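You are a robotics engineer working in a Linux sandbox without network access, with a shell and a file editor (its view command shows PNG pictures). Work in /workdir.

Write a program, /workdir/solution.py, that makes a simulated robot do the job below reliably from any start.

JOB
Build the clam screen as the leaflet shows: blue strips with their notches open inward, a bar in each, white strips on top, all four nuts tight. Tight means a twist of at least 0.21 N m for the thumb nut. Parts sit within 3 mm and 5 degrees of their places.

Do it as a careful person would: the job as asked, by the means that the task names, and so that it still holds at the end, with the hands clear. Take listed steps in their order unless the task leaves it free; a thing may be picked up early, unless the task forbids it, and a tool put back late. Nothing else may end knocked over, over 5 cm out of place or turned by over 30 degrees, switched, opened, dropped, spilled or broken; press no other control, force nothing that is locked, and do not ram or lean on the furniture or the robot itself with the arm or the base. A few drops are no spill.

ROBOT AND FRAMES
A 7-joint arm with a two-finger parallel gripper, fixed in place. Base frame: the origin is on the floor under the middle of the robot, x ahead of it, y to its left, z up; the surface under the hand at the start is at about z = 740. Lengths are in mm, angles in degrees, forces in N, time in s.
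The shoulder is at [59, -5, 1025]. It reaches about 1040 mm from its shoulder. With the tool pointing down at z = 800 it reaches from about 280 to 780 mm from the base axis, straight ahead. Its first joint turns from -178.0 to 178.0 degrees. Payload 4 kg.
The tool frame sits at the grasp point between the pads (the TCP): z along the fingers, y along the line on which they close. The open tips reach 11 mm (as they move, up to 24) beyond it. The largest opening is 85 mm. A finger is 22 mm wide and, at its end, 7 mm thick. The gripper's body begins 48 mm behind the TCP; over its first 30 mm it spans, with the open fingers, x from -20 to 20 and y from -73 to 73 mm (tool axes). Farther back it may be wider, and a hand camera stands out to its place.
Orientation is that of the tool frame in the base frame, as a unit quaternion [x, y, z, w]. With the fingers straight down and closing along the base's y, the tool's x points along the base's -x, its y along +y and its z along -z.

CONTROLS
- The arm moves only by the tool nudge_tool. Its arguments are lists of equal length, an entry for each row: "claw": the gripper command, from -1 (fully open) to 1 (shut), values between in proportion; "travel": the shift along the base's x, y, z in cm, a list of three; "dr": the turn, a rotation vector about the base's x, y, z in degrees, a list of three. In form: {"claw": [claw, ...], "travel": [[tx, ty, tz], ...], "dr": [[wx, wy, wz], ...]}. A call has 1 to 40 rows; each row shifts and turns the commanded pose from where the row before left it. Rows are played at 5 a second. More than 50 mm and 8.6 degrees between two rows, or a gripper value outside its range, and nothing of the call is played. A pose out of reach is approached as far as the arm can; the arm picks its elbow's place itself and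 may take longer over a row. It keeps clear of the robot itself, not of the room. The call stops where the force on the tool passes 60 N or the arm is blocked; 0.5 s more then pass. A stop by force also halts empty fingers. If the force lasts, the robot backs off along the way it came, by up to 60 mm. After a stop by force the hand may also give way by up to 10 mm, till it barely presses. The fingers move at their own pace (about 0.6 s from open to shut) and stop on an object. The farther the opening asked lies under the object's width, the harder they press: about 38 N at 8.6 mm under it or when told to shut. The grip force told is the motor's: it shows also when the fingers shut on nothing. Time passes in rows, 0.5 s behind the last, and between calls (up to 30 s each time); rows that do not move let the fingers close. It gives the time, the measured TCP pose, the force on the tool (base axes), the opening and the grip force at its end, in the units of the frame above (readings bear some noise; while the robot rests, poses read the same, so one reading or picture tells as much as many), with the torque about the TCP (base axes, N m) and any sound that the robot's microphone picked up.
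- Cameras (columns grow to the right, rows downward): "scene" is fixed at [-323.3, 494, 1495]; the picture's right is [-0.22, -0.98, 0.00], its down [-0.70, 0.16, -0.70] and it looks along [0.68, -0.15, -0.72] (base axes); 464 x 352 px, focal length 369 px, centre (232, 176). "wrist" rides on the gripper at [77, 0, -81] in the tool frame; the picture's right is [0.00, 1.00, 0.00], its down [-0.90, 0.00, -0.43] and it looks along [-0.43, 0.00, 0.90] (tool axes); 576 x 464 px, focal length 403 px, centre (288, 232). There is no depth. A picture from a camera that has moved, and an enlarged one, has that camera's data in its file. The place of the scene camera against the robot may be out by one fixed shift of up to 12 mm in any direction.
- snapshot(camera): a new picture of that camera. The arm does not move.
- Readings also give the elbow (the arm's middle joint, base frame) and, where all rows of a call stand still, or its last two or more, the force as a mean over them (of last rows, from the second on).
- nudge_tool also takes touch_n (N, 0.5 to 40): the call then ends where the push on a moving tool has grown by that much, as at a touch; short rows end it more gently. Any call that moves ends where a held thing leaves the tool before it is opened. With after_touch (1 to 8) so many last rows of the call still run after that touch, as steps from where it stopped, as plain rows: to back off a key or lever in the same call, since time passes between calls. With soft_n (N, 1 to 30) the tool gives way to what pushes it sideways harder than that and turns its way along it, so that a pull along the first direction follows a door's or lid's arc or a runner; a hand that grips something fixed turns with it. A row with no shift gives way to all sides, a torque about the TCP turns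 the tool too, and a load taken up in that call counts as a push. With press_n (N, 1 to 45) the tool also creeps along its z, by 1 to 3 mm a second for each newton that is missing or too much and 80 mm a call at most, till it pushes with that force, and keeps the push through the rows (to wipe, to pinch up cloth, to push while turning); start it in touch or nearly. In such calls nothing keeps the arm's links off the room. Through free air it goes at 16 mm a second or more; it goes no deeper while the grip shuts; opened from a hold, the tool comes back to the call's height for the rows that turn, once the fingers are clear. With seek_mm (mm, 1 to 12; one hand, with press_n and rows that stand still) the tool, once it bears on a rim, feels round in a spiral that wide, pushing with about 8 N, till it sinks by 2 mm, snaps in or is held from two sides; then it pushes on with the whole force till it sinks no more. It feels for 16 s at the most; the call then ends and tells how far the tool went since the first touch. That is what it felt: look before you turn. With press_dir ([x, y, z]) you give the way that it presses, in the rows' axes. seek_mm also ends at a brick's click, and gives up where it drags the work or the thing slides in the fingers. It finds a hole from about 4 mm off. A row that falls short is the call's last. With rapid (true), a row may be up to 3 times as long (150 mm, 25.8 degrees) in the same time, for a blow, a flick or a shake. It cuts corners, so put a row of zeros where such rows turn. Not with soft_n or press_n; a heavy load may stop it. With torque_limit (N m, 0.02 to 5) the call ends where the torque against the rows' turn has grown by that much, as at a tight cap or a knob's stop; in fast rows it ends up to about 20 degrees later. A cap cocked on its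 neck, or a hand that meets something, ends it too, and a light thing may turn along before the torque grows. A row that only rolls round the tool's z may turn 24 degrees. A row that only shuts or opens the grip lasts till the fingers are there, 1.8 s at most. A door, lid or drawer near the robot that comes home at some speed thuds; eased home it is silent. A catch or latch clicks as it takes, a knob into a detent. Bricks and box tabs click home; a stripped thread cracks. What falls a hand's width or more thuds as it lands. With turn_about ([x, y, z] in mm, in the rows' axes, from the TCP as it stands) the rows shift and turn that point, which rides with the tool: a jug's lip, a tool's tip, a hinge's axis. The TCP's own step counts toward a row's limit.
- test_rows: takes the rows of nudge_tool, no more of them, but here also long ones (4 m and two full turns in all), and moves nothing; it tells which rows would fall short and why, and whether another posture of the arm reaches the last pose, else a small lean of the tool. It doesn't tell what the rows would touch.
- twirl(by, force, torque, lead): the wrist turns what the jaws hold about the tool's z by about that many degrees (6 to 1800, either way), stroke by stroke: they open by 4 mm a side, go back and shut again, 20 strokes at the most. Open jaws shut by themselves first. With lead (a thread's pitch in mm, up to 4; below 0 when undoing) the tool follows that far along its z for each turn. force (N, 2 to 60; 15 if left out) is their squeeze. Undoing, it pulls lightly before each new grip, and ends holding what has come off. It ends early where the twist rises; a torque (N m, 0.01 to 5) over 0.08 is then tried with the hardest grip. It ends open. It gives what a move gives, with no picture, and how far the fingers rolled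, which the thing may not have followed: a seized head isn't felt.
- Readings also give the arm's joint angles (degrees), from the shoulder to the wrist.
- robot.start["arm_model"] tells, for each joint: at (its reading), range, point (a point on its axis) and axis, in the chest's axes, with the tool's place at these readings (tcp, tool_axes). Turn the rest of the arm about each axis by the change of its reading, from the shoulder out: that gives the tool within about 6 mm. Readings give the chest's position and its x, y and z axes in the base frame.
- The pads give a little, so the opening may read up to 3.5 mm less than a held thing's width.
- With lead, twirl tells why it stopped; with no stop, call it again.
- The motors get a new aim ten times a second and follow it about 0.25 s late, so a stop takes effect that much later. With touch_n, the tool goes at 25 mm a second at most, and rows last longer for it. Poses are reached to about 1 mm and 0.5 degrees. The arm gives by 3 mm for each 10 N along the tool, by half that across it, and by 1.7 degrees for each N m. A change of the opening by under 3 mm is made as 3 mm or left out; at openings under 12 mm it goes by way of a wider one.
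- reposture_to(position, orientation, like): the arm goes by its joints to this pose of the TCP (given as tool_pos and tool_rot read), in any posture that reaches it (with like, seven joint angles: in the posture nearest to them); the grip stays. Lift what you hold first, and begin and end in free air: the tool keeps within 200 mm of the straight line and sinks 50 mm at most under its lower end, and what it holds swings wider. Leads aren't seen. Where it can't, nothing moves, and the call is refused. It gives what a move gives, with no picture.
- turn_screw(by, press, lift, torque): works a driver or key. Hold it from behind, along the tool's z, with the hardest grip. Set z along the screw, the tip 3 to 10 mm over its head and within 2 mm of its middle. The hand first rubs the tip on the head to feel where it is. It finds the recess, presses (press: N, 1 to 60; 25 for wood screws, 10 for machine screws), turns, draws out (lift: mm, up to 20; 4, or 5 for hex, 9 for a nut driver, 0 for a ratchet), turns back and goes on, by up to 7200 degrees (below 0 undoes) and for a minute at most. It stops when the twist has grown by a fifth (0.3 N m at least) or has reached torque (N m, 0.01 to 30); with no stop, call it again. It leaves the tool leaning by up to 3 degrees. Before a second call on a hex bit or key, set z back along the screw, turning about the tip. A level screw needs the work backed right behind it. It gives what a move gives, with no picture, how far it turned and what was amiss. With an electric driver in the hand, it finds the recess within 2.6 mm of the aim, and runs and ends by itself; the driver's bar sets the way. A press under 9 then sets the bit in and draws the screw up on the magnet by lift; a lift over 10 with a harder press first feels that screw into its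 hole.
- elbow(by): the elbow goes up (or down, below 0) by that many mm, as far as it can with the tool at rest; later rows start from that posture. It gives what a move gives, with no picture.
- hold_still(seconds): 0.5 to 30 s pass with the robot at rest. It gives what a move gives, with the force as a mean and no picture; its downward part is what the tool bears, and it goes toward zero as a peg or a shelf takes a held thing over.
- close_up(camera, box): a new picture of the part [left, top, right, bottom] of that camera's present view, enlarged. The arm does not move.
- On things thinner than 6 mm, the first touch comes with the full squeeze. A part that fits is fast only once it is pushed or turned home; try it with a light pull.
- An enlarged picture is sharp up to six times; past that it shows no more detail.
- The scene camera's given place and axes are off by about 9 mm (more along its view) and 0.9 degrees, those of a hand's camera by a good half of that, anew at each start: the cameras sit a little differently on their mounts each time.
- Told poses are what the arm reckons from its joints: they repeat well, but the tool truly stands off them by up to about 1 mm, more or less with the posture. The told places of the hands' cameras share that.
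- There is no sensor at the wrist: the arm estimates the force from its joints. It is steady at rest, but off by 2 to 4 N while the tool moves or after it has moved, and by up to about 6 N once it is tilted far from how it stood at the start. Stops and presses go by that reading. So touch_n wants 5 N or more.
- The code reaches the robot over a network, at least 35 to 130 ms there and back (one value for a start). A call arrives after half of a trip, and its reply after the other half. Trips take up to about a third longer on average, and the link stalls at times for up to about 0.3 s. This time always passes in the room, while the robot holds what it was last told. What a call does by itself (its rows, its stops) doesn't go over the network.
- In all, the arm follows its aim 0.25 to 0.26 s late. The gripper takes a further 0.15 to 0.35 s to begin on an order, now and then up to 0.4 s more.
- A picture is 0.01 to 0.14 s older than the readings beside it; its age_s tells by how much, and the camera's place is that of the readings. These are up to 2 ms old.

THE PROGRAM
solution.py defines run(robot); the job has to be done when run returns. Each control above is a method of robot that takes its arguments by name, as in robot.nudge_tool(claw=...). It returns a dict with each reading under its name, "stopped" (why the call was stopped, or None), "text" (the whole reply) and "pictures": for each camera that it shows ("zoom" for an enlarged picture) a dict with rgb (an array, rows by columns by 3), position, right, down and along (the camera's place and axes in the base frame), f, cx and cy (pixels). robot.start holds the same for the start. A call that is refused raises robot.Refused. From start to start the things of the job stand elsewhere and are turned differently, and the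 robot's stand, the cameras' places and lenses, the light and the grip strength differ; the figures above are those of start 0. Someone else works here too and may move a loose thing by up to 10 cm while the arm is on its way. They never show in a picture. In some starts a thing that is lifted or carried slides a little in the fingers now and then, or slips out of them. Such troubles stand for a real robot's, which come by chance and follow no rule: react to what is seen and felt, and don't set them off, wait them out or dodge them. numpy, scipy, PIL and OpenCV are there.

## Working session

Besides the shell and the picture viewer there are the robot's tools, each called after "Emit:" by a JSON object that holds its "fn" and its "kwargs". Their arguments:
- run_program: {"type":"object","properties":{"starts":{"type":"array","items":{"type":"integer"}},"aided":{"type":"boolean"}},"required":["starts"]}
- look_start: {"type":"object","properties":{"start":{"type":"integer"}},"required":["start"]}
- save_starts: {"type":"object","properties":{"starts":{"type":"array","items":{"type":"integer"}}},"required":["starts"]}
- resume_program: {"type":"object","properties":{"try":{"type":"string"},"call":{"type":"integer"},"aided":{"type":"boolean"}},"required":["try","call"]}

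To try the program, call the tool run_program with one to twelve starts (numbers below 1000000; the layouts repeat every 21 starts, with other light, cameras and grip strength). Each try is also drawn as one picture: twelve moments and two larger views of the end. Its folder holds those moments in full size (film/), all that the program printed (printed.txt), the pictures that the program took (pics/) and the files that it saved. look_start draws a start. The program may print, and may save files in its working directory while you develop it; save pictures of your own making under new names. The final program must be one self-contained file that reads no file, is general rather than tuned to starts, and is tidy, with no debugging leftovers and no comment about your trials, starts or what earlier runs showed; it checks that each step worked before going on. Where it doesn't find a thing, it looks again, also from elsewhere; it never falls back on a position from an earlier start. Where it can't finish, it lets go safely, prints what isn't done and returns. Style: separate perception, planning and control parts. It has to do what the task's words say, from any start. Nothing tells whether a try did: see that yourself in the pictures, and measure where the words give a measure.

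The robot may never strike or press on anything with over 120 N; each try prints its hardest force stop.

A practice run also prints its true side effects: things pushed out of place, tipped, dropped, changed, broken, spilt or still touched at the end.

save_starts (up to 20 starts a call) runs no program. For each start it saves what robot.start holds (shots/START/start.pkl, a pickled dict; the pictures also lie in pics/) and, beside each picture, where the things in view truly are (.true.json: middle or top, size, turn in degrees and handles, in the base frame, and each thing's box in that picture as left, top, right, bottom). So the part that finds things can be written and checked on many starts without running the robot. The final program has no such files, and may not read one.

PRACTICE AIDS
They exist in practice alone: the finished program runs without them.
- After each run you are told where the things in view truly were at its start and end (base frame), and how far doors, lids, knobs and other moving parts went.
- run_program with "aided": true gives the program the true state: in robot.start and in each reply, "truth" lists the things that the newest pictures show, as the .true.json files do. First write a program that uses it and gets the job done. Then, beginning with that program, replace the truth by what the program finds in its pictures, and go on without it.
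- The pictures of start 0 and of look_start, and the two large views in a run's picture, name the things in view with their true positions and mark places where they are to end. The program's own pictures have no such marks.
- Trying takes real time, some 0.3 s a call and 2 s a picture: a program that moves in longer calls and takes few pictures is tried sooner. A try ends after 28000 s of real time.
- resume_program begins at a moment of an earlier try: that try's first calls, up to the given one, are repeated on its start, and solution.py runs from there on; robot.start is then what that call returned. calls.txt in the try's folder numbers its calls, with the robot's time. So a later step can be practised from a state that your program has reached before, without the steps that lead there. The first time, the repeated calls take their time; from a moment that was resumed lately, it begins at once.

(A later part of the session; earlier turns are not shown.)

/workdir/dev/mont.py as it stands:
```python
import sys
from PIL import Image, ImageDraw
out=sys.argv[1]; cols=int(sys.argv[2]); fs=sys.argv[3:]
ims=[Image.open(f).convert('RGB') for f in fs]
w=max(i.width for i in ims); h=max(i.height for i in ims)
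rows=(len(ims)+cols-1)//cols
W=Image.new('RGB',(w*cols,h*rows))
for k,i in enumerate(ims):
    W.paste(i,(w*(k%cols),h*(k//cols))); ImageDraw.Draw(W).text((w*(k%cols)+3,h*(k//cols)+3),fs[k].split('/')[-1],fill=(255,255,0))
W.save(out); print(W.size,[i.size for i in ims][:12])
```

View /tmp/m1.png

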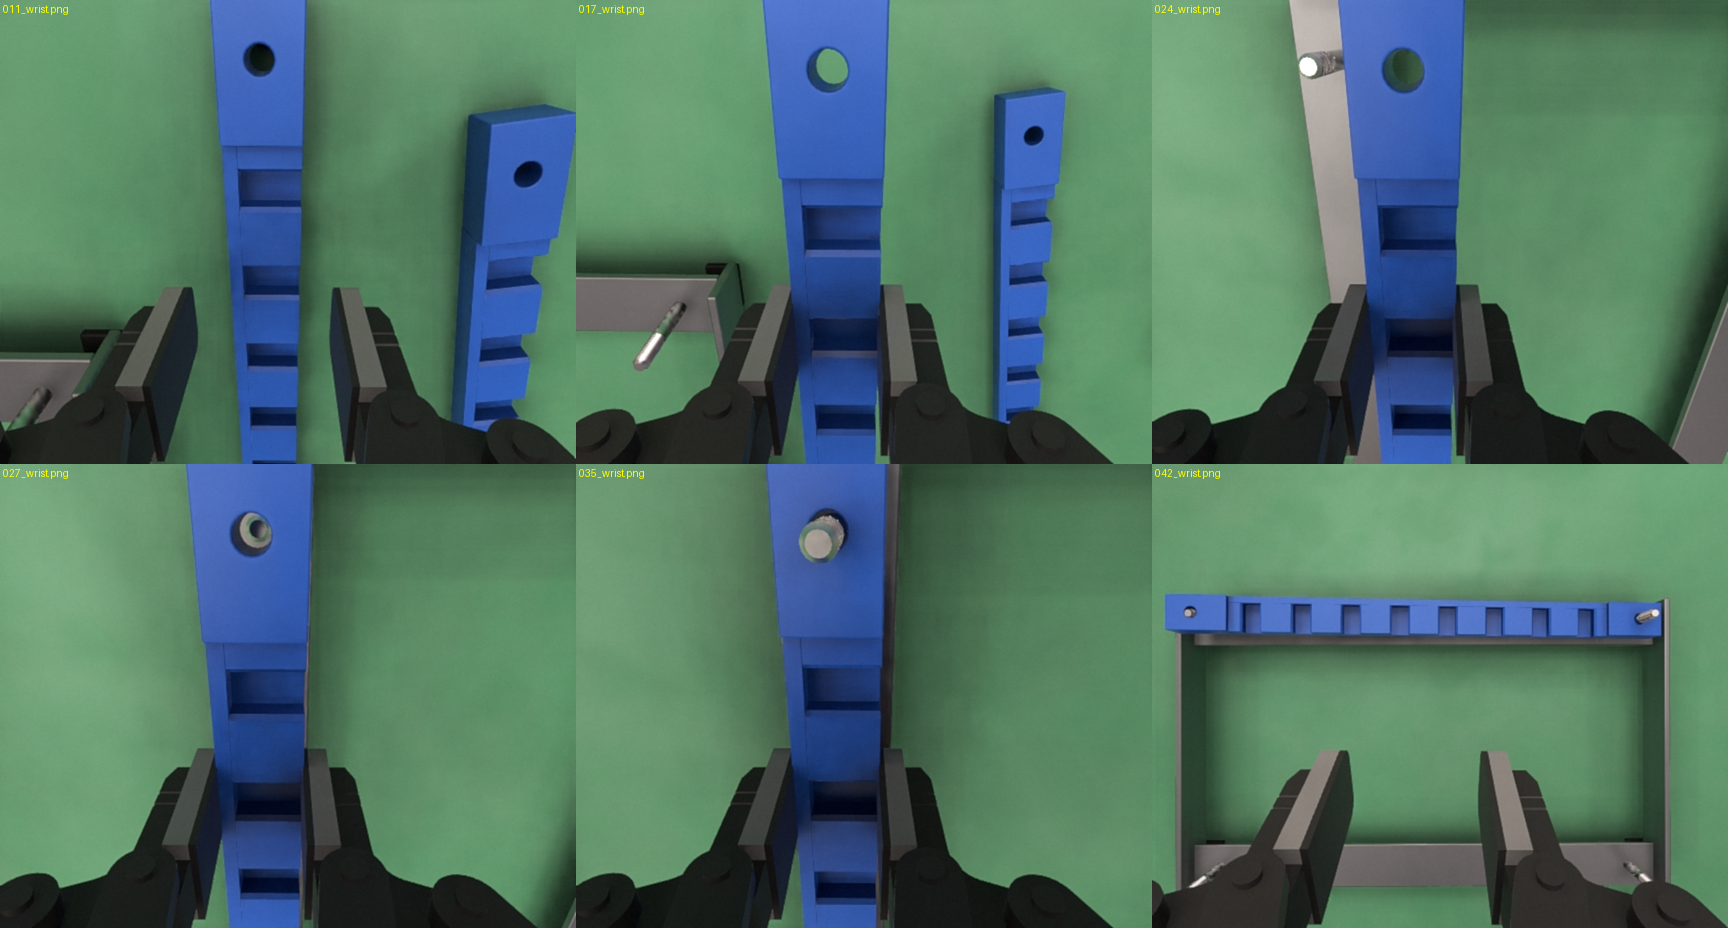

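View /tmp/m2.png

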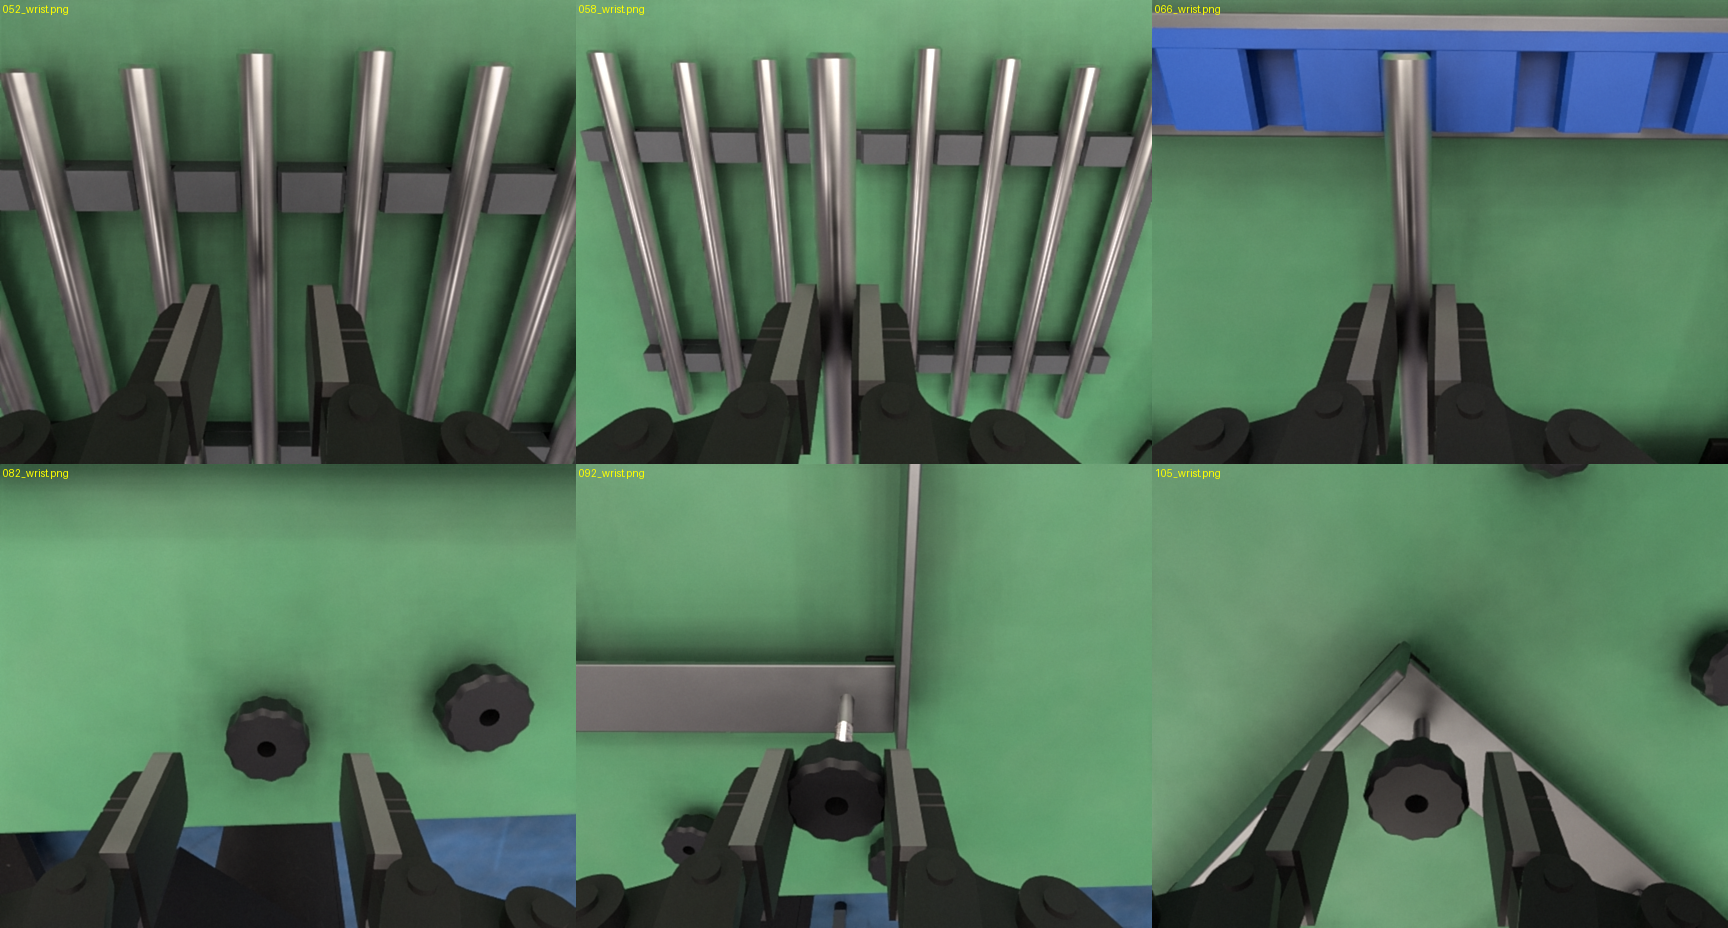

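```bash
cd /workdir && cat runs/006_start0/pics/011_wrist.json; echo; python3 - <<'E'
import pickle,glob,numpy as np
from scipy.spatial.transform import Rotation as Rot
np.set_printoptions(suppress=True,linewidth=200,precision=3)
for s in [0,1,2,3,4,5,6,7,8,9,10,11,12,13,14,15,16,17,18,19,21,1006,2027]:
    o=pickle.load(open(f'shots/{s}/start.pkl','rb')); p=o['pictures']['wrist']
    R=Rot.from_quat(o['tool_rot']).as_matrix(); C=np.c_[p['right'],p['down'],p['along']]
    print(s,o['tool_pos'],o['joint angles'],(R.T@(np.array(p['position'])-o['tool_pos'])).round(1),Rot.from_matrix(R.T@C).as_euler('xyz',degrees=True).round(1),round(p['f'],1),p['rgb'].shape,o['chest position'])
print(o['arm_model']); print(o.keys()); print({k:v for k,v in p.items() if k!='rgb'})
E
cat runs/006_start0/calls.txt | tail -12 | cut -c1-250; ls runs/006_start0
```

```text
{"position": [732.6, 345.0, 871.3], "right": [0.6774, -0.7356, 0.0025], "down": [-0.6641, -0.6101, 0.4323], "along": [-0.3164, -0.2944, -0.9018], "f": 402.7, "cx": 288.0, "cy": 232.0, "age_s": 0.019}
0 [446.1, 141.2, 1030.8] [-15.3, 22.1, -50.2, 90.4, 17.4, 75.6, 142.9] [ 76.    0.4 -81.1] [-25.5  -0.1  90.1] 402.7 (464, 576, 3) [0.1, -0.0, 1024.7]
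1 [75.9, 368.3, 1096.1] [86.0, 7.8, -1.6, 88.9, 0.3, 83.4, 92.4] [ 76.8   0.6 -80.7] [-25.5  -0.   90. ] 402.7 (464, 576, 3) [-0.1, 0.1, 1024.8]
2 [96.4, 415.2, 1095.1] [82.2, 14.4, -3.5, 80.7, 0.9, 85.0, 94.4] [ 77.1  -0.5 -81.1] [-25.5   0.   90. ] 402.7 (464, 576, 3) [-0.0, -0.0, 1024.7]
3 [418.7, 81.4, 1069.3] [-41.8, 25.2, -80.0, 91.8, 25.0, 84.1, 140.1] [ 77.    0.7 -81. ] [-25.4  -0.   89.9] 402.7 (464, 576, 3) [0.1, 0.2, 1024.8]
4 [261.9, 378.0, 1089.7] [64.0, 15.9, 3.2, 79.6, -0.9, 84.5, 119.2] [ 76.4  -0.3 -81. ] [-25.4   0.   90. ] 402.7 (464, 576, 3) [-0.0, 0.0, 1024.8]
5 [87.7, 420.5, 1063.6] [84.8, 15.5, -1.7, 85.0, 0.6, 79.5, 93.5] [ 76.9  -0.2 -80.9] [-25.6  -0.   90. ] 402.7 (464, 576, 3) [-0.1, -0.2, 1024.9]
6 [114.3, 445.3, 1017.6] [82.9, 20.4, 0.0, 86.6, 0.1, 72.8, 97.1] [ 77.3  -0.6 -80.8] [-25.6  -0.1  90.1] 402.7 (464, 576, 3) [0.1, 0.1, 1024.9]
7 [391.7, 292.2, 1075.6] [38.8, 18.1, -3.3, 79.1, 0.9, 82.8, 137.9] [ 77.8  -0.2 -80.9] [-25.5   0.1  90. ] 402.7 (464, 576, 3) [-0.1, 0.0, 1025.0]
8 [356.6, 290.1, 1014.0] [41.1, 16.5, -4.1, 93.0, 1.2, 70.5, 134.6] [ 77.3  -0.2 -81.2] [-25.6   0.   90. ] 402.7 (464, 576, 3) [0.1, 0.0, 1024.7]
9 [491.6, 7.7, 1071.2] [-36.5, 27.0, -60.0, 80.5, 23.3, 85.7, 157.6] [ 77.7  -0.1 -80.7] [-25.5  -0.   90.1] 402.7 (464, 576, 3) [-0.1, 0.0, 1024.7]
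10 [178.9, 424.0, 1016.0] [72.6, 19.6, -2.1, 88.2, 0.7, 72.2, 105.1] [ 76.3   0.1 -80.9] [-25.5  -0.1  90. ] 402.7 (464, 576, 3) [0.0, -0.1, 1024.7]
11 [199.2, 414.7, 1032.6] [70.2, 18.6, -1.5, 86.5, 0.5, 74.9, 108.3] [ 76.8   0.3 -80.6] [-25.5   0.   89.9] 402.7 (464, 576, 3) [-0.1, -0.0, 1024.7]
12 [396.7, 142.1, 1074.9] [-22.3, 14.3, -56.9, 91.5, 12.1, 80.6, 144.3] [ 77.3   0.1 -81.1] [-25.4  -0.   89.9] 402.7 (464, 576, 3) [0.0, -0.1, 1024.9]
13 [436.0, 147.2, 1090.9] [-22.0, 23.7, -65.3, 82.5, 21.4, 87.3, 137.7] [ 76.6   0.6 -80.8] [-25.5  -0.1  90.1] 402.7 (464, 576, 3) [-0.0, -0.0, 1024.7]
14 [134.1, 433.2, 1046.1] [79.5, 18.3, -0.9, 84.3, 0.3, 77.3, 99.5] [ 78.1  -0.3 -80.7] [-25.5  -0.1  90. ] 402.7 (464, 576, 3) [-0.3, 0.0, 1024.7]
15 [130.2, 440.6, 1076.3] [84.1, 18.5, 4.9, 78.4, -1.6, 83.1, 100.7] [ 76.2  -0.2 -81. ] [-25.5  -0.1  90. ] 402.7 (464, 576, 3) [-0.3, -0.1, 1024.7]
16 [352.8, 374.4, 1035.5] [57.0, 23.4, 8.0, 78.8, -3.2, 78.0, 131.1] [ 76.7   0.6 -80.8] [-25.4   0.   90. ] 402.7 (464, 576, 3) [0.0, -0.1, 1024.8]
17 [435.3, 148.8, 1058.4] [-20.6, 23.5, -61.7, 87.6, 20.8, 81.3, 137.7] [ 76.2   0.3 -80.7] [-25.5   0.1  90. ] 402.7 (464, 576, 3) [-0.1, -0.1, 1024.8]
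18 [318.0, 332.1, 1036.9] [50.5, 16.2, -2.0, 89.0, 0.6, 74.8, 127.5] [ 77.7  -0.1 -80.9] [-25.5  -0.1  89.9] 402.7 (464, 576, 3) [-0.1, 0.1, 1024.9]
19 [-1.3, 459.8, 998.5] [95.1, 23.4, -3.4, 85.7, 1.4, 70.8, 81.3] [ 76.8   1.  -81. ] [-25.5   0.   90. ] 402.7 (464, 576, 3) [-0.1, -0.1, 1024.8]
21 [221.7, 356.4, 1040.5] [65.0, 12.3, -0.5, 93.6, 0.1, 74.2, 114.6] [ 76.1  -0.6 -80.6] [-25.5   0.1  90. ] 402.7 (464, 576, 3) [-0.2, -0.0, 1024.8]
1006 [225.0, 415.4, 994.4] [67.2, 21.5, -1.4, 89.5, 0.6, 69.0, 111.3] [ 76.2   0.1 -80.7] [-25.5  -0.1  90. ] 402.7 (464, 576, 3) [-0.2, -0.2, 1025.0]
2027 [475.1, 26.6, 1045.1] [-36.9, 26.1, -61.4, 87.4, 23.1, 80.3, 154.0] [ 76.3  -0.1 -80.6] [-25.5   0.   90. ] 402.7 (464, 576, 3) [0.1, 0.0, 1024.8]
{'at': [-36.87, 26.09, -61.44, 87.35, 23.08, 80.29, 153.98], 'range': [[-175.0, 175.0], [-126.0, 126.0], [-175.0, 175.0], [2.0, 145.0], [-175.0, 175.0], [-117.0, 117.0], [-175.0, 175.0]], 'point': [[60.0, 0.0, -128.4], [56.8, -4.3, 0.0], [127.0, -64.9, 188.9], [198.8, -115.0, 380.4], [381.2, -19.4, 347.7], [475.0, 26.5, 329.8], [474.9, 26.7, 162.4]], 'axis': [[0.0, 0.0, 1.0], [0.6001, 0.8, 0.0], [-0.3518, 0.2639, -0.8981], [-0.3441, 0.8558, 0.3862], [-0.8859, -0.4323, 0.1685], [-0.4386, 0.8987, -0.0002], [-0.0002, 0.0002, 1.0]], 'slides': [False, False, False, False, False, False, False], 'tcp': [475.0, 26.6, 20.3], 'tool_axes': [[-1.0, 0.0002, -0.0002], [0.0002, 1.0, -0.0002], [0.0002, -0.0002, -1.0]]}
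dict_keys(['stopped', 'text', 'time', 'tool_pos', 'tool_rot', 'wrist_force', 'wrist_torque', 'width', 'grasp_force', 'joint angles', 'elbow', 'chest position', 'chest axes', 'pictures', 'arm_model'])
{'position': array([ 398.8,   26.5, 1125.7]), 'right': array([-0.001,  1.   ,  0.001]), 'down': array([0.903, 0.   , 0.43 ]), 'along': array([ 0.43 ,  0.001, -0.903]), 'f': 402.7, 'cx': 288.0, 'cy': 232.0, 'age_s': 0.018}
77 81.0 s nudge_tool
78 81.0 s snapshot
79 82.6 s nudge_tool
80 82.6 s snapshot
81 131.9 s twirl
82 131.9 s snapshot
83 191.2 s twirl
84 191.3 s snapshot
85 259.5 s twirl
86 259.6 s snapshot
87 271.5 s twirl
88 271.6 s snapshot
calls.txt
film
film.png
pics
printed.txt
solution.py
```

```bash
mkdir -p /workdir/src && cd /workdir && cat > src/00_head.py <<'E'
"""Builds the clam screen: blue strips, eight bars, white strips, four thumb nuts.

The parts are dimensions, geometry, perception (Chart, Gauge, Eye), planning
(Planner), control (Arm) and the job itself (Builder). Lengths are in mm and
angles in degrees. A part's own x runs along it, its z points up, and its
origin is the middle of its underside.
"""
import itertools
from dataclasses import dataclass, field

import cv2
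import numpy as np
from scipy import ndimage
from scipy.optimize import least_squares
from scipy.spatial.transform import Rotation

# ---------------------------------------------------------------- dimensions

TABLE = 740.0

FRAME_HALF = (166.0, 100.0)
RAIL_INNER, RAIL_TOP = 70.0, 20.0
PLATE_INNER, PLATE_TOP = 162.0, 34.0
STUD_X, STUD_Y, STUD_TOP = 143.0, 85.0, 57.5

SIZE = {
    "blue": (316.0, 22.0, 15.2),
    "white": (316.0, 22.0, 10.0),
    "bar": (183.0, 10.0, 10.0),
    "nut": (28.0, 28.0, 17.0),
}
COUNT = {"blue": 2, "bar": 8, "white": 2, "nut": 4}
SEAT = {"blue": 20.0, "bar": 25.0, "white": 35.2, "nut": 45.2}
STRIP_HOLE, NUT_HOLE = 3.65, 3.0
TOOTH_TOP, TEETH_END = 13.0, 122.0
NOTCHES = (np.arange(8) - 3.5) * 31.0
RACK_LIFT = 5.0

FULL_OPENING = 85.0
UP = np.array([0.0, 0.0, 1.0])


class Trouble(Exception):
    """A step did not work out; looking again and retrying may mend it."""


# ------------------------------------------------------------------ geometry

def wrap(angle, period=360.0):
    return (angle + period / 2) % period - period / 2


def unit(heading):
    a = np.radians(heading)
    return np.stack([np.cos(a), np.sin(a), np.zeros_like(a)], -1)


def bearing(vector):
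    return float(np.degrees(np.arctan2(vector[1], vector[0])))


def span(a, b):
    """Level distance between two points."""
    return float(np.hypot(a[0] - b[0], a[1] - b[1]))


def euler(axes, *angles):
    return Rotation.from_euler(axes, angles if len(angles) > 1 else angles[0],
                               degrees=True).as_matrix()


def lattice(xs, ys, zs):
    """All points with these coordinates, as rows."""
    axes = np.meshgrid(xs, ys, zs, indexing="ij")
    return np.stack(axes, -1).reshape(-1, 3).astype(float)


class Pose:
    """A rigid placement; calling it maps its own points to the outer frame."""

    def __init__(self, p=(0, 0, 0), R=np.eye(3)):
        self.p = np.array(p, float)
        self.R = np.array(R, float)

    @staticmethod
    def level(x=0.0, y=0.0, z=0.0, heading=0.0):
        return Pose((x, y, z), euler("z", heading))

    @staticmethod
    def step(six):
        """From a shift and a rotation vector."""
        return Pose(six[:3], Rotation.from_rotvec(six[3:], degrees=True).as_matrix())

    def __call__(self, points):
        return np.asarray(points, float) @ self.R.T + self.p

    def __matmul__(self, other):
        return Pose(self(other.p), self.R @ other.R)

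    @property
    def inverse(self):
        return Pose(-self.p @ self.R, self.R.T)

    @property
    def heading(self):
        return bearing(self.R[:, 0])

    def moved(self, shift):
        return Pose(self.p + shift, self.R)

    def at_height(self, z):
        return Pose((self.p[0], self.p[1], z), self.R)

    def turn_to(self, other):
        return Rotation.from_matrix(other.R @ self.R.T).as_rotvec(degrees=True)

    def toward(self, other, share):
        turn = Rotation.from_rotvec(share * self.turn_to(other), degrees=True)
        return Pose(self.p + share * (other.p - self.p), turn.as_matrix() @ self.R)


FINGERS_DOWN = np.diag([1.0, -1.0, -1.0])


def hand_pose(p, heading, pitch=0.0, roll=0.0):
    """The tool pointing down, camera toward heading; pitch swings the fingers that way."""
    return Pose(p, euler("ZXY", heading, roll, -pitch) @ FINGERS_DOWN)


def hand_angles(pose):
    heading, roll, pitch = Rotation.from_matrix(pose.R @ FINGERS_DOWN).as_euler("ZXY", degrees=True)
    return heading, -pitch, roll


E
cat > /tmp/collect_tail.py <<'E'
import pickle
def run(robot):
    L=[]
    def pose(o): return Pose(o['tool_pos'],Rotation.from_quat(o['tool_rot']).as_matrix())
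    o=robot.start; L.append(dict(pic=o['pictures']['wrist'],o={k:v for k,v in o.items() if k!='pictures'}))
    def st(az,r=455,z=1290,pitch=35): return hand_pose(np.r_[60,0,z]+r*unit(az),az,pitch)
    az=78; g=st(az)
    o=robot.nudge_tool(claw=[-1]*3,travel=[[0,0,3.5]]*3,dr=[[0,0,0]]*3)
    o=robot.reposture_to(position=list(g.p),orientation=list(Rotation.from_matrix(g.R).as_quat()),like=[az,0,0,70,0,75,0]); print(o['text'])
    for a2 in (78,44,10,-24):
        P=[st(a) for a in np.linspace(az,a2,8)]; P+=[P[-1]]; az=a2
        o=robot.nudge_tool(claw=[-1]*8,travel=[list((b.p-a.p)/10) for a,b in zip(P,P[1:])],dr=[list(a.turn_to(b)) for a,b in zip(P,P[1:])])
        print(o['time'],o['tool_pos'],o['joint angles'],o['stopped'])
        s=robot.snapshot(camera='wrist')
        L.append(dict(pic=s['pictures']['wrist'],o={k:v for k,v in o.items() if k!='pictures'},truth=s.get('truth')))
    pickle.dump(L,open('survey.pkl','wb'))
E
cat src/00_head.py /tmp/collect_tail.py > solution.py
```

```text
(no output)
```

Emit:
{"fn": "run_program", "kwargs": {"starts": [100,101], "aided": true}}

```text
start 100: the program crashed; ended at 1 s after 2 calls; force stops 0; side effects: none; picture: runs/007_start100/film.png
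truly, at the start (base frame, mm): screen frame middle [380.0, 414.0, 769.0], turned -44.0 degrees; steel bar middle [62.0, 738.0, 750.0], turned -50.0 degrees; steel bar middle [79.0, 713.0, 750.0], turned -50.0 degrees; steel bar middle [100.0, 691.0, 750.0], turned -50.0 degrees; steel bar middle [122.0, 670.0, 750.0], turned -50.0 degrees; steel bar middle [142.0, 648.0, 750.0], turned -50.0 degrees; steel bar middle [159.0, 623.0, 750.0], turned -50.0 degrees; steel bar middle [176.0, 599.0, 750.0], turned -50.0 degrees; steel bar middle [197.0, 577.0, 750.0], turned -50.0 degrees; notched strip middle [475.0, 223.0, 748.0], turned 46.0 degrees; clamp strip middle [617.0, 207.0, 745.0], turned 44.0 degrees; notched strip middle [536.0, 189.0, 748.0], turned 44.0 degrees; clamp strip middle [651.0, 48.0, 745.0], turned 75.0 degrees; thumb nut middle [192.0, 361.0, 748.0], turned -97.0 degrees; thumb nut middle [243.0, 298.0, 748.0], turned -42.0 degrees; thumb nut middle [41.0, 442.0, 748.0], turned -120.0 degrees
truly, at the end (base frame, mm): screen frame middle [380.0, 414.0, 769.0], turned -44.0 degrees; steel bar middle [62.0, 738.0, 750.0], turned -50.0 degrees; steel bar middle [79.0, 713.0, 750.0], turned -50.0 degrees; steel bar middle [100.0, 691.0, 750.0], turned -50.0 degrees; steel bar middle [122.0, 670.0, 750.0], turned -50.0 degrees; steel bar middle [142.0, 648.0, 750.0], turned -50.0 degrees; steel bar middle [159.0, 623.0, 750.0], turned -50.0 degrees; steel bar middle [176.0, 599.0, 750.0], turned -50.0 degrees; steel bar middle [197.0, 577.0, 750.0], turned -50.0 degrees; notched strip middle [475.0, 223.0, 748.0], turned 46.0 degrees; clamp strip middle [617.0, 207.0, 745.0], turned 44.0 degrees; notched strip middle [536.0, 189.0, 748.0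], turned 44.0 degrees; clamp strip middle [651.0, 48.0, 745.0], turned 75.0 degrees; thumb nut middle [192.0, 361.0, 748.0], turned -97.0 degrees; thumb nut middle [243.0, 298.0, 748.0], turned -42.0 degrees; thumb nut middle [41.0, 442.0, 748.0], turned -120.0 degrees
Traceback (most recent call last):
  File "solution.py", line 143, in run
    o=robot.reposture_to(position=list(g.p),orientation=list(Rotation.from_matrix(g.R).as_quat()),like=[az,0,0,70,0,75,0]); print(o['text'])
Refused: it found no way there; nothing moved

start 101: the program crashed; ended at 1 s after 2 calls; force stops 0; side effects: none; picture: runs/007_start101/film.png
truly, at the start (base frame, mm): screen frame middle [540.0, 456.0, 769.0], turned -33.0 degrees; steel bar middle [193.0, 728.0, 750.0], turned -33.0 degrees; steel bar middle [216.0, 709.0, 750.0], turned -33.0 degrees; steel bar middle [242.0, 693.0, 750.0], turned -33.0 degrees; steel bar middle [269.0, 680.0, 750.0], turned -33.0 degrees; steel bar middle [295.0, 664.0, 750.0], turned -33.0 degrees; steel bar middle [318.0, 645.0, 750.0], turned -33.0 degrees; steel bar middle [342.0, 626.0, 750.0], turned -33.0 degrees; steel bar middle [368.0, 611.0, 750.0], turned -33.0 degrees; notched strip middle [640.0, 249.0, 748.0], turned 47.0 degrees; clamp strip middle [745.0, 181.0, 745.0], turned 45.0 degrees; notched strip middle [696.0, 217.0, 748.0], turned 51.0 degrees; clamp strip middle [805.0, 57.0, 745.0], turned -163.0 degrees; thumb nut middle [249.0, 511.0, 748.0], turned 52.0 degrees; thumb nut middle [333.0, 371.0, 748.0], turned 9.0 degrees; thumb nut middle [189.0, 533.0, 748.0], turned 21.0 degrees
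truly, at the end (base frame, mm): screen frame middle [540.0, 456.0, 769.0], turned -33.0 degrees; steel bar middle [193.0, 728.0, 750.0], turned -33.0 degrees; steel bar middle [216.0, 709.0, 750.0], turned -33.0 degrees; steel bar middle [242.0, 693.0, 750.0], turned -33.0 degrees; steel bar middle [269.0, 680.0, 750.0], turned -33.0 degrees; steel bar middle [295.0, 664.0, 750.0], turned -33.0 degrees; steel bar middle [318.0, 645.0, 750.0], turned -33.0 degrees; steel bar middle [342.0, 626.0, 750.0], turned -33.0 degrees; steel bar middle [368.0, 611.0, 750.0], turned -33.0 degrees; notched strip middle [640.0, 249.0, 748.0], turned 47.0 degrees; clamp strip middle [745.0, 181.0, 745.0], turned 45.0 degrees; notched strip middle [696.0, 217.0, 748.0], turned 51.0 degrees; clamp strip middle [805.0, 57.0, 745.0], turned -163.0 degrees; thumb nut middle [249.0, 511.0, 748.0], turned 52.0 degrees; thumb nut middle [333.0, 371.0, 748.0], turned 9.0 degrees; thumb nut middle [189.0, 533.0, 748.0], turned 21.0 degrees
Traceback (most recent call last):
  File "solution.py", line 143, in run
    o=robot.reposture_to(position=list(g.p),orientation=list(Rotation.from_matrix(g.R).as_quat()),like=[az,0,0,70,0,75,0]); print(o['text'])
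Refused: it found no way there; nothing moved
```

```bash
cd /workdir && ls src runs && cat > /tmp/collect_tail.py <<'E'
import pickle
def run(robot):
    L=[]
    def pose(o): return Pose(o['tool_pos'],Rotation.from_quat(o['tool_rot']).as_matrix())
    o=robot.start; L.append(dict(pic=o['pictures']['wrist'],o={k:v for k,v in o.items() if k!='pictures'}))
    def st(az,r=455,z=1290,pitch=35,rel=0): return hand_pose(np.r_[60,0,z]+r*unit(az),az+rel,pitch)
    def rows(P): return dict(claw=[-1]*(len(P)-1),travel=[list((b.p-a.p)/10) for a,b in zip(P,P[1:])],dr=[list(a.turn_to(b)) for a,b in zip(P,P[1:])])
    p=pose(o); az0=bearing(p.p-[60,0,0]); q7=o['joint angles'][6]
    a=np.array([az0,span(p.p,[60,0]),p.p[2],0,q7+wrap(p.heading-az0-q7)]); b=np.array([78,455,1290,35,0])
    P=[st(*(a+(b-a)*t)) for t in np.linspace(0,1,26)]
    print(robot.test_rows(**rows(P))['text'])
    o=robot.nudge_tool(**rows(P)); print(o['time'],o['tool_pos'],o['joint angles'],o['stopped'],o['elbow'])
    try:
        o=robot.elbow(by=200); print(o['text'])
    except robot.Refused as e: print('elbow refused',e)
    az=78
    for a2 in (78,44,10,-24):
        P=[st(a) for a in np.linspace(az,a2,8)]; P+=[P[-1]]; az=a2
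        o=robot.nudge_tool(**rows(P))
        print(o['time'],o['tool_pos'],o['joint angles'],o['stopped'])
        s=robot.snapshot(camera='wrist')
        L.append(dict(pic=s['pictures']['wrist'],o={k:v for k,v in o.items() if k!='pictures'},truth=s.get('truth')))
    pickle.dump(L,open('survey.pkl','wb'))
E
cat src/00_head.py /tmp/collect_tail.py > solution.py
```

```text
runs:
002_start0
004_start0
005_start0
006_start0
007_start100
007_start101

src:
00_head.py
```

Emit:
{"fn": "run_program", "kwargs": {"starts": [100,101], "aided": true}}

```text
start 100: the program ran to its end; ended at 18 s after 11 calls; force stops 0; side effects: none; picture: runs/008_start100/film.png
truly, at the start (base frame, mm): screen frame middle [380.0, 414.0, 769.0], turned -44.0 degrees; steel bar middle [62.0, 738.0, 750.0], turned -50.0 degrees; steel bar middle [79.0, 713.0, 750.0], turned -50.0 degrees; steel bar middle [100.0, 691.0, 750.0], turned -50.0 degrees; steel bar middle [122.0, 670.0, 750.0], turned -50.0 degrees; steel bar middle [142.0, 648.0, 750.0], turned -50.0 degrees; steel bar middle [159.0, 623.0, 750.0], turned -50.0 degrees; steel bar middle [176.0, 599.0, 750.0], turned -50.0 degrees; steel bar middle [197.0, 577.0, 750.0], turned -50.0 degrees; notched strip middle [475.0, 223.0, 748.0], turned 46.0 degrees; clamp strip middle [617.0, 207.0, 745.0], turned 44.0 degrees; notched strip middle [536.0, 189.0, 748.0], turned 44.0 degrees; clamp strip middle [651.0, 48.0, 745.0], turned 75.0 degrees; thumb nut middle [192.0, 361.0, 748.0], turned -97.0 degrees; thumb nut middle [243.0, 298.0, 748.0], turned -42.0 degrees; thumb nut middle [41.0, 442.0, 748.0], turned -120.0 degrees
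truly, at the end (base frame, mm): screen frame middle [380.0, 414.0, 769.0], turned -44.0 degrees; steel bar middle [62.0, 738.0, 750.0], turned -50.0 degrees; steel bar middle [79.0, 713.0, 750.0], turned -50.0 degrees; steel bar middle [100.0, 691.0, 750.0], turned -50.0 degrees; steel bar middle [122.0, 670.0, 750.0], turned -50.0 degrees; steel bar middle [142.0, 648.0, 750.0], turned -50.0 degrees; steel bar middle [159.0, 623.0, 750.0], turned -50.0 degrees; steel bar middle [176.0, 599.0, 750.0], turned -50.0 degrees; steel bar middle [197.0, 577.0, 750.0], turned -50.0 degrees; notched strip middle [475.0, 223.0, 748.0], turned 46.0 degrees; clamp strip middle [617.0, 207.0, 745.0], turned 44.0 degrees; notched strip middle [536.0, 189.0, 748.0], turned 44.0 degrees; clamp strip middle [651.0, 48.0, 745.0], turned 75.0 degrees; thumb nut middle [192.0, 361.0, 748.0], turned -97.0 degrees; thumb nut middle [243.0, 298.0, 748.0], turned -42.0 degrees; thumb nut middle [41.0, 442.0, 748.0], turned -120.0 degrees
would fall short: row 25 (row 25: the arm would meet the robot's body; short by 8.0 mm and 2.0 degrees; no clear posture reaches the last pose from here; it does with the tool turned by [3.0, 12.0, 9.0] degrees about the base axes)
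8.1 [160.7, 443.6, 1286.0] [-13.9, 8.2, -101.3, 73.1, 11.5, 74.1, -4.9] None [109.0, -24.7, 1442.1]
time: 9.0
tool_pos: [161.5, 443.8, 1286.1]
tool_rot: [0.733, 0.613, 0.227, -0.189]
wrist_force: [-0.6, -2.2, 3.6]
wrist_torque: [-0.07, 0.07, 0.09]
width: 85.1
grasp_force: 0.1
joint angles: [-13.7, 8.3, -101.1, 73.1, 11.5, 74.1, -4.8]
elbow: [109.9, -25.1, 1441.9]
out of reach, approached as far as the arm can: row 1
chest position: [0.0, -0.2, 1024.7]
chest axes: [[1.0, 0.0, 0.0], [0.0, 1.0, 0.0], [0.0, 0.0, 1.0]]
11.2 [161.5, 443.8, 1286.1] [-13.7, 8.2, -101.1, 73.1, 11.5, 74.1, -4.8] None
13.6 [394.1, 314.5, 1285.2] [-38.2, 13.3, -101.1, 72.8, 21.3, 75.8, -12.9] None
16.0 [514.7, 77.2, 1285.8] [-66.9, 17.5, -103.9, 72.7, 29.0, 77.8, -18.4] None
18.3 [482.6, -186.9, 1286.2] [-96.5, 20.9, -107.1, 72.8, 36.2, 80.5, -24.1] None

start 101: the program ran to its end; ended at 19 s after 11 calls; force stops 0; side effects: none; picture: runs/008_start101/film.png
truly, at the start (base frame, mm): screen frame middle [540.0, 456.0, 769.0], turned -33.0 degrees; steel bar middle [193.0, 728.0, 750.0], turned -33.0 degrees; steel bar middle [216.0, 709.0, 750.0], turned -33.0 degrees; steel bar middle [242.0, 693.0, 750.0], turned -33.0 degrees; steel bar middle [269.0, 680.0, 750.0], turned -33.0 degrees; steel bar middle [295.0, 664.0, 750.0], turned -33.0 degrees; steel bar middle [318.0, 645.0, 750.0], turned -33.0 degrees; steel bar middle [342.0, 626.0, 750.0], turned -33.0 degrees; steel bar middle [368.0, 611.0, 750.0], turned -33.0 degrees; notched strip middle [640.0, 249.0, 748.0], turned 47.0 degrees; clamp strip middle [745.0, 181.0, 745.0], turned 45.0 degrees; notched strip middle [696.0, 217.0, 748.0], turned 51.0 degrees; clamp strip middle [805.0, 57.0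, 745.0], turned -163.0 degrees; thumb nut middle [249.0, 511.0, 748.0], turned 52.0 degrees; thumb nut middle [333.0, 371.0, 748.0], turned 9.0 degrees; thumb nut middle [189.0, 533.0, 748.0], turned 21.0 degrees
truly, at the end (base frame, mm): screen frame middle [540.0, 456.0, 769.0], turned -33.0 degrees; steel bar middle [193.0, 728.0, 750.0], turned -33.0 degrees; steel bar middle [216.0, 709.0, 750.0], turned -33.0 degrees; steel bar middle [242.0, 693.0, 750.0], turned -33.0 degrees; steel bar middle [269.0, 680.0, 750.0], turned -33.0 degrees; steel bar middle [295.0, 664.0, 750.0], turned -33.0 degrees; steel bar middle [318.0, 645.0, 750.0], turned -33.0 degrees; steel bar middle [342.0, 626.0, 750.0], turned -33.0 degrees; steel bar middle [368.0, 611.0, 750.0], turned -33.0 degrees; notched strip middle [640.0, 249.0, 748.0], turned 47.0 degrees; clamp strip middle [745.0, 181.0, 745.0], turned 45.0 degrees; notched strip middle [696.0, 217.0, 748.0], turned 51.0 degrees; clamp strip middle [805.0, 57.0, 745.0], turned -163.0 degrees; thumb nut middle [249.0, 511.0, 748.0], turned 52.0 degrees; thumb nut middle [333.0, 371.0, 748.0], turned 9.0 degrees; thumb nut middle [189.0, 533.0, 748.0], turned 21.0 degrees
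every row is in reach
9.2 [154.8, 444.7, 1290.2] [-8.8, 11.2, -104.3, 73.2, 19.9, 75.2, -13.4] None [133.2, -25.2, 1438.9]
time: 10.1
tool_pos: [154.8, 444.7, 1290.2]
tool_rot: [0.741, 0.6, 0.236, -0.188]
wrist_force: [1.2, 1.1, -1.8]
wrist_torque: [-0.1, 0.18, 0.02]
width: 85.2
grasp_force: 0.0
joint angles: [-8.8, 11.2, -104.3, 73.2, 19.9, 75.2, -13.5]
elbow: [133.2, -25.2, 1438.9]
out of reach, approached as far as the arm can: row 1
chest position: [0.0, -0.1, 1024.8]
chest axes: [[1.0, 0.0, 0.0], [0.0, 1.0, 0.0], [0.0, 0.0, 1.0]]
12.2 [154.8, 444.7, 1290.2] [-8.8, 11.2, -104.3, 73.2, 19.9, 75.2, -13.5] None
14.6 [387.2, 315.8, 1290.0] [-35.3, 16.4, -106.6, 73.1, 29.6, 78.2, -21.1] None
17.0 [508.0, 78.2, 1290.5] [-63.7, 21.6, -110.8, 73.3, 38.8, 81.9, -27.4] None
19.4 [475.5, -185.4, 1290.5] [-91.4, 26.3, -114.2, 72.9, 47.0, 87.1, -32.9] None
```

View /workdir/runs/008_start100/film.png

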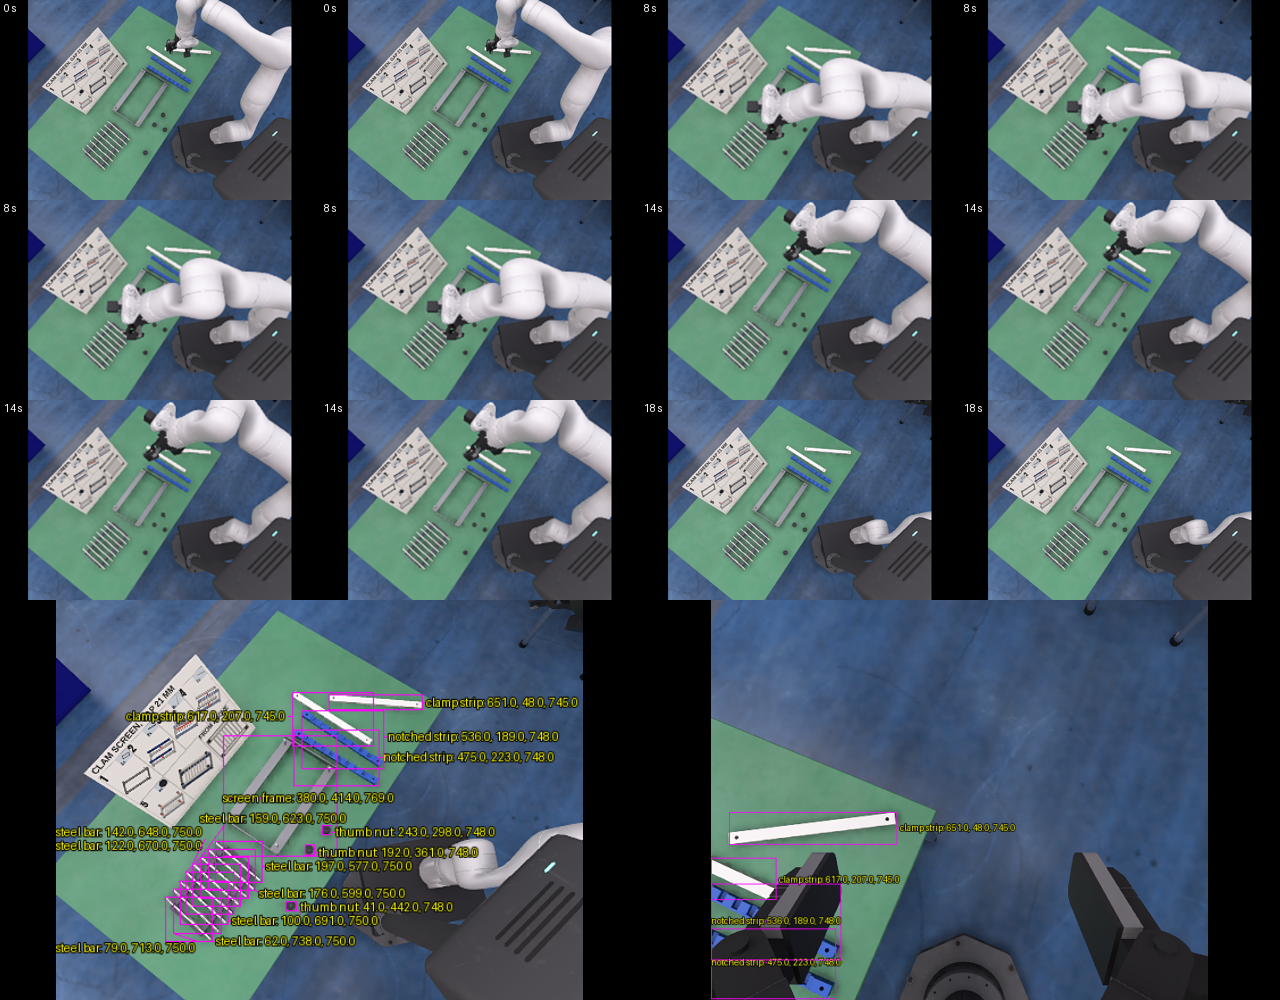

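```bash
cd /workdir && ls runs/008_start100/pics; python3 dev/mont.py /tmp/m1.png 4 $(ls runs/008_start100/pics/*wrist.png | tail -4) $(ls runs/008_start101/pics/*wrist.png | tail -4)
```

```text
000_scene.json
000_scene.png
000_wrist.json
000_wrist.png
006_wrist.json
006_wrist.png
009_wrist.json
009_wrist.png
011_wrist.json
011_wrist.png
013_wrist.json
013_wrist.png
(2304, 928) [(576, 464), (576, 464), (576, 464), (576, 464), (576, 464), (576, 464), (576, 464), (576, 464)]
```

View /tmp/m1.png

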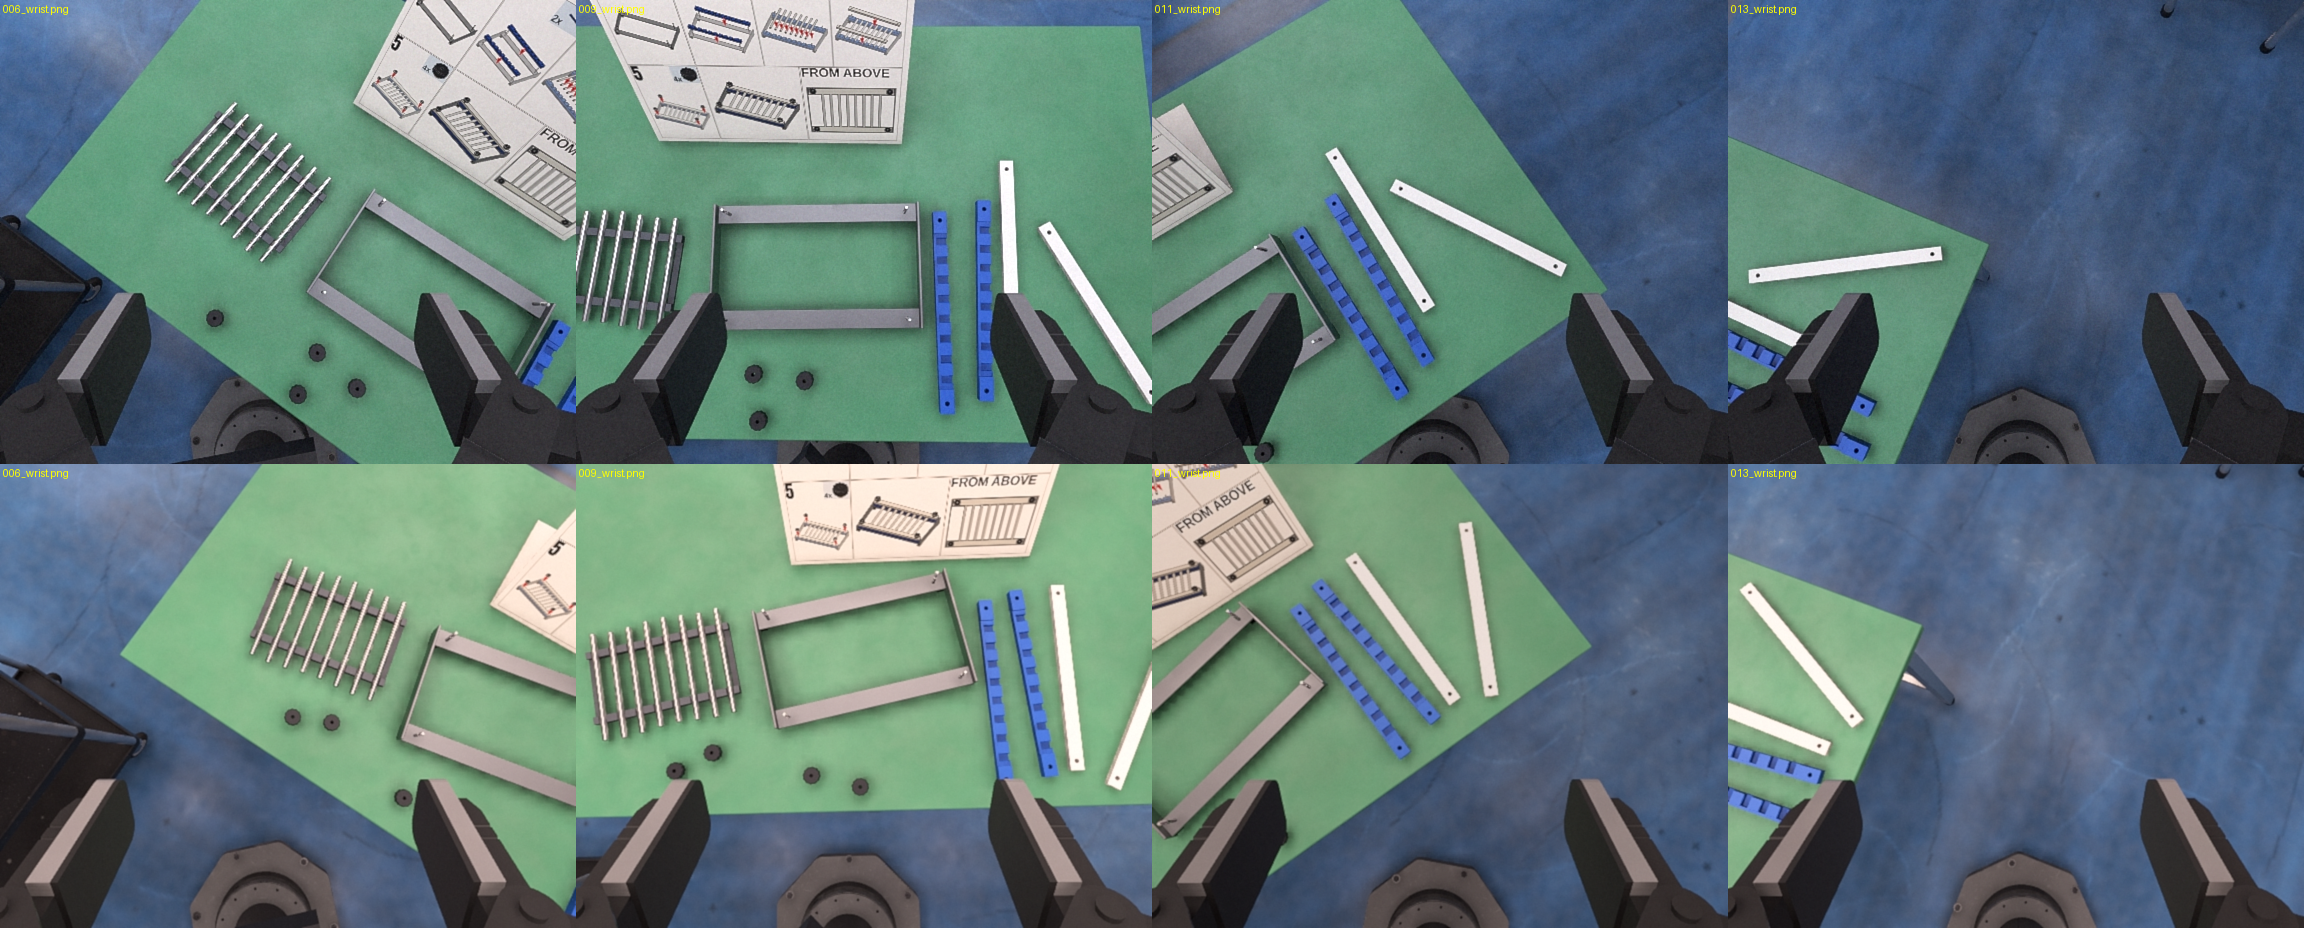

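```bash
cd /workdir && cat > /tmp/collect_tail.py <<'E'
import pickle
def run(robot):
    L=[]
    def pose(o): return Pose(o['tool_pos'],Rotation.from_quat(o['tool_rot']).as_matrix())
    o=robot.start; L.append(dict(pic=o['pictures']['wrist'],o={k:v for k,v in o.items() if k!='pictures'}))
    def st(az,r,z,pitch,rel=0): return hand_pose(np.r_[60,0,z]+r*unit(az),az+rel,pitch)
    def rows(P): return dict(claw=[-1]*(len(P)-1),travel=[list((b.p-a.p)/10) for a,b in zip(P,P[1:])],dr=[list(a.turn_to(b)) for a,b in zip(P,P[1:])])
    p=pose(o); az0=bearing(p.p-[60,0,0]); q7=o['joint angles'][6]
    a=np.array([az0,span(p.p,[60,0]),p.p[2],0,q7+wrap(p.heading-az0-q7)])
    far=(560,1290,34,0); near=(490,1220,16,0)
    for k,b in enumerate([(az,)+far for az in (80,48,16,-16)]+[(az,)+near for az in (0,32,64,96)]):
        b=np.array(b,float)
        P=[st(*(a+(b-a)*t)) for t in np.linspace(0,1,28 if k==0 else 9)]; P+=[P[-1]]; a=b
        o=robot.nudge_tool(**rows(P))
        print(o['time'],o['tool_pos'],round(np.linalg.norm(P[-1].p-o['tool_pos']),1),o['joint angles'],o['stopped'])
        s=robot.snapshot(camera='wrist')
        L.append(dict(pic=s['pictures']['wrist'],o={k:v for k,v in o.items() if k!='pictures'},truth=s.get('truth')))
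    pickle.dump(L,open('survey.pkl','wb'))
E
cat src/00_head.py /tmp/collect_tail.py > solution.py
```

```text
(no output)
```

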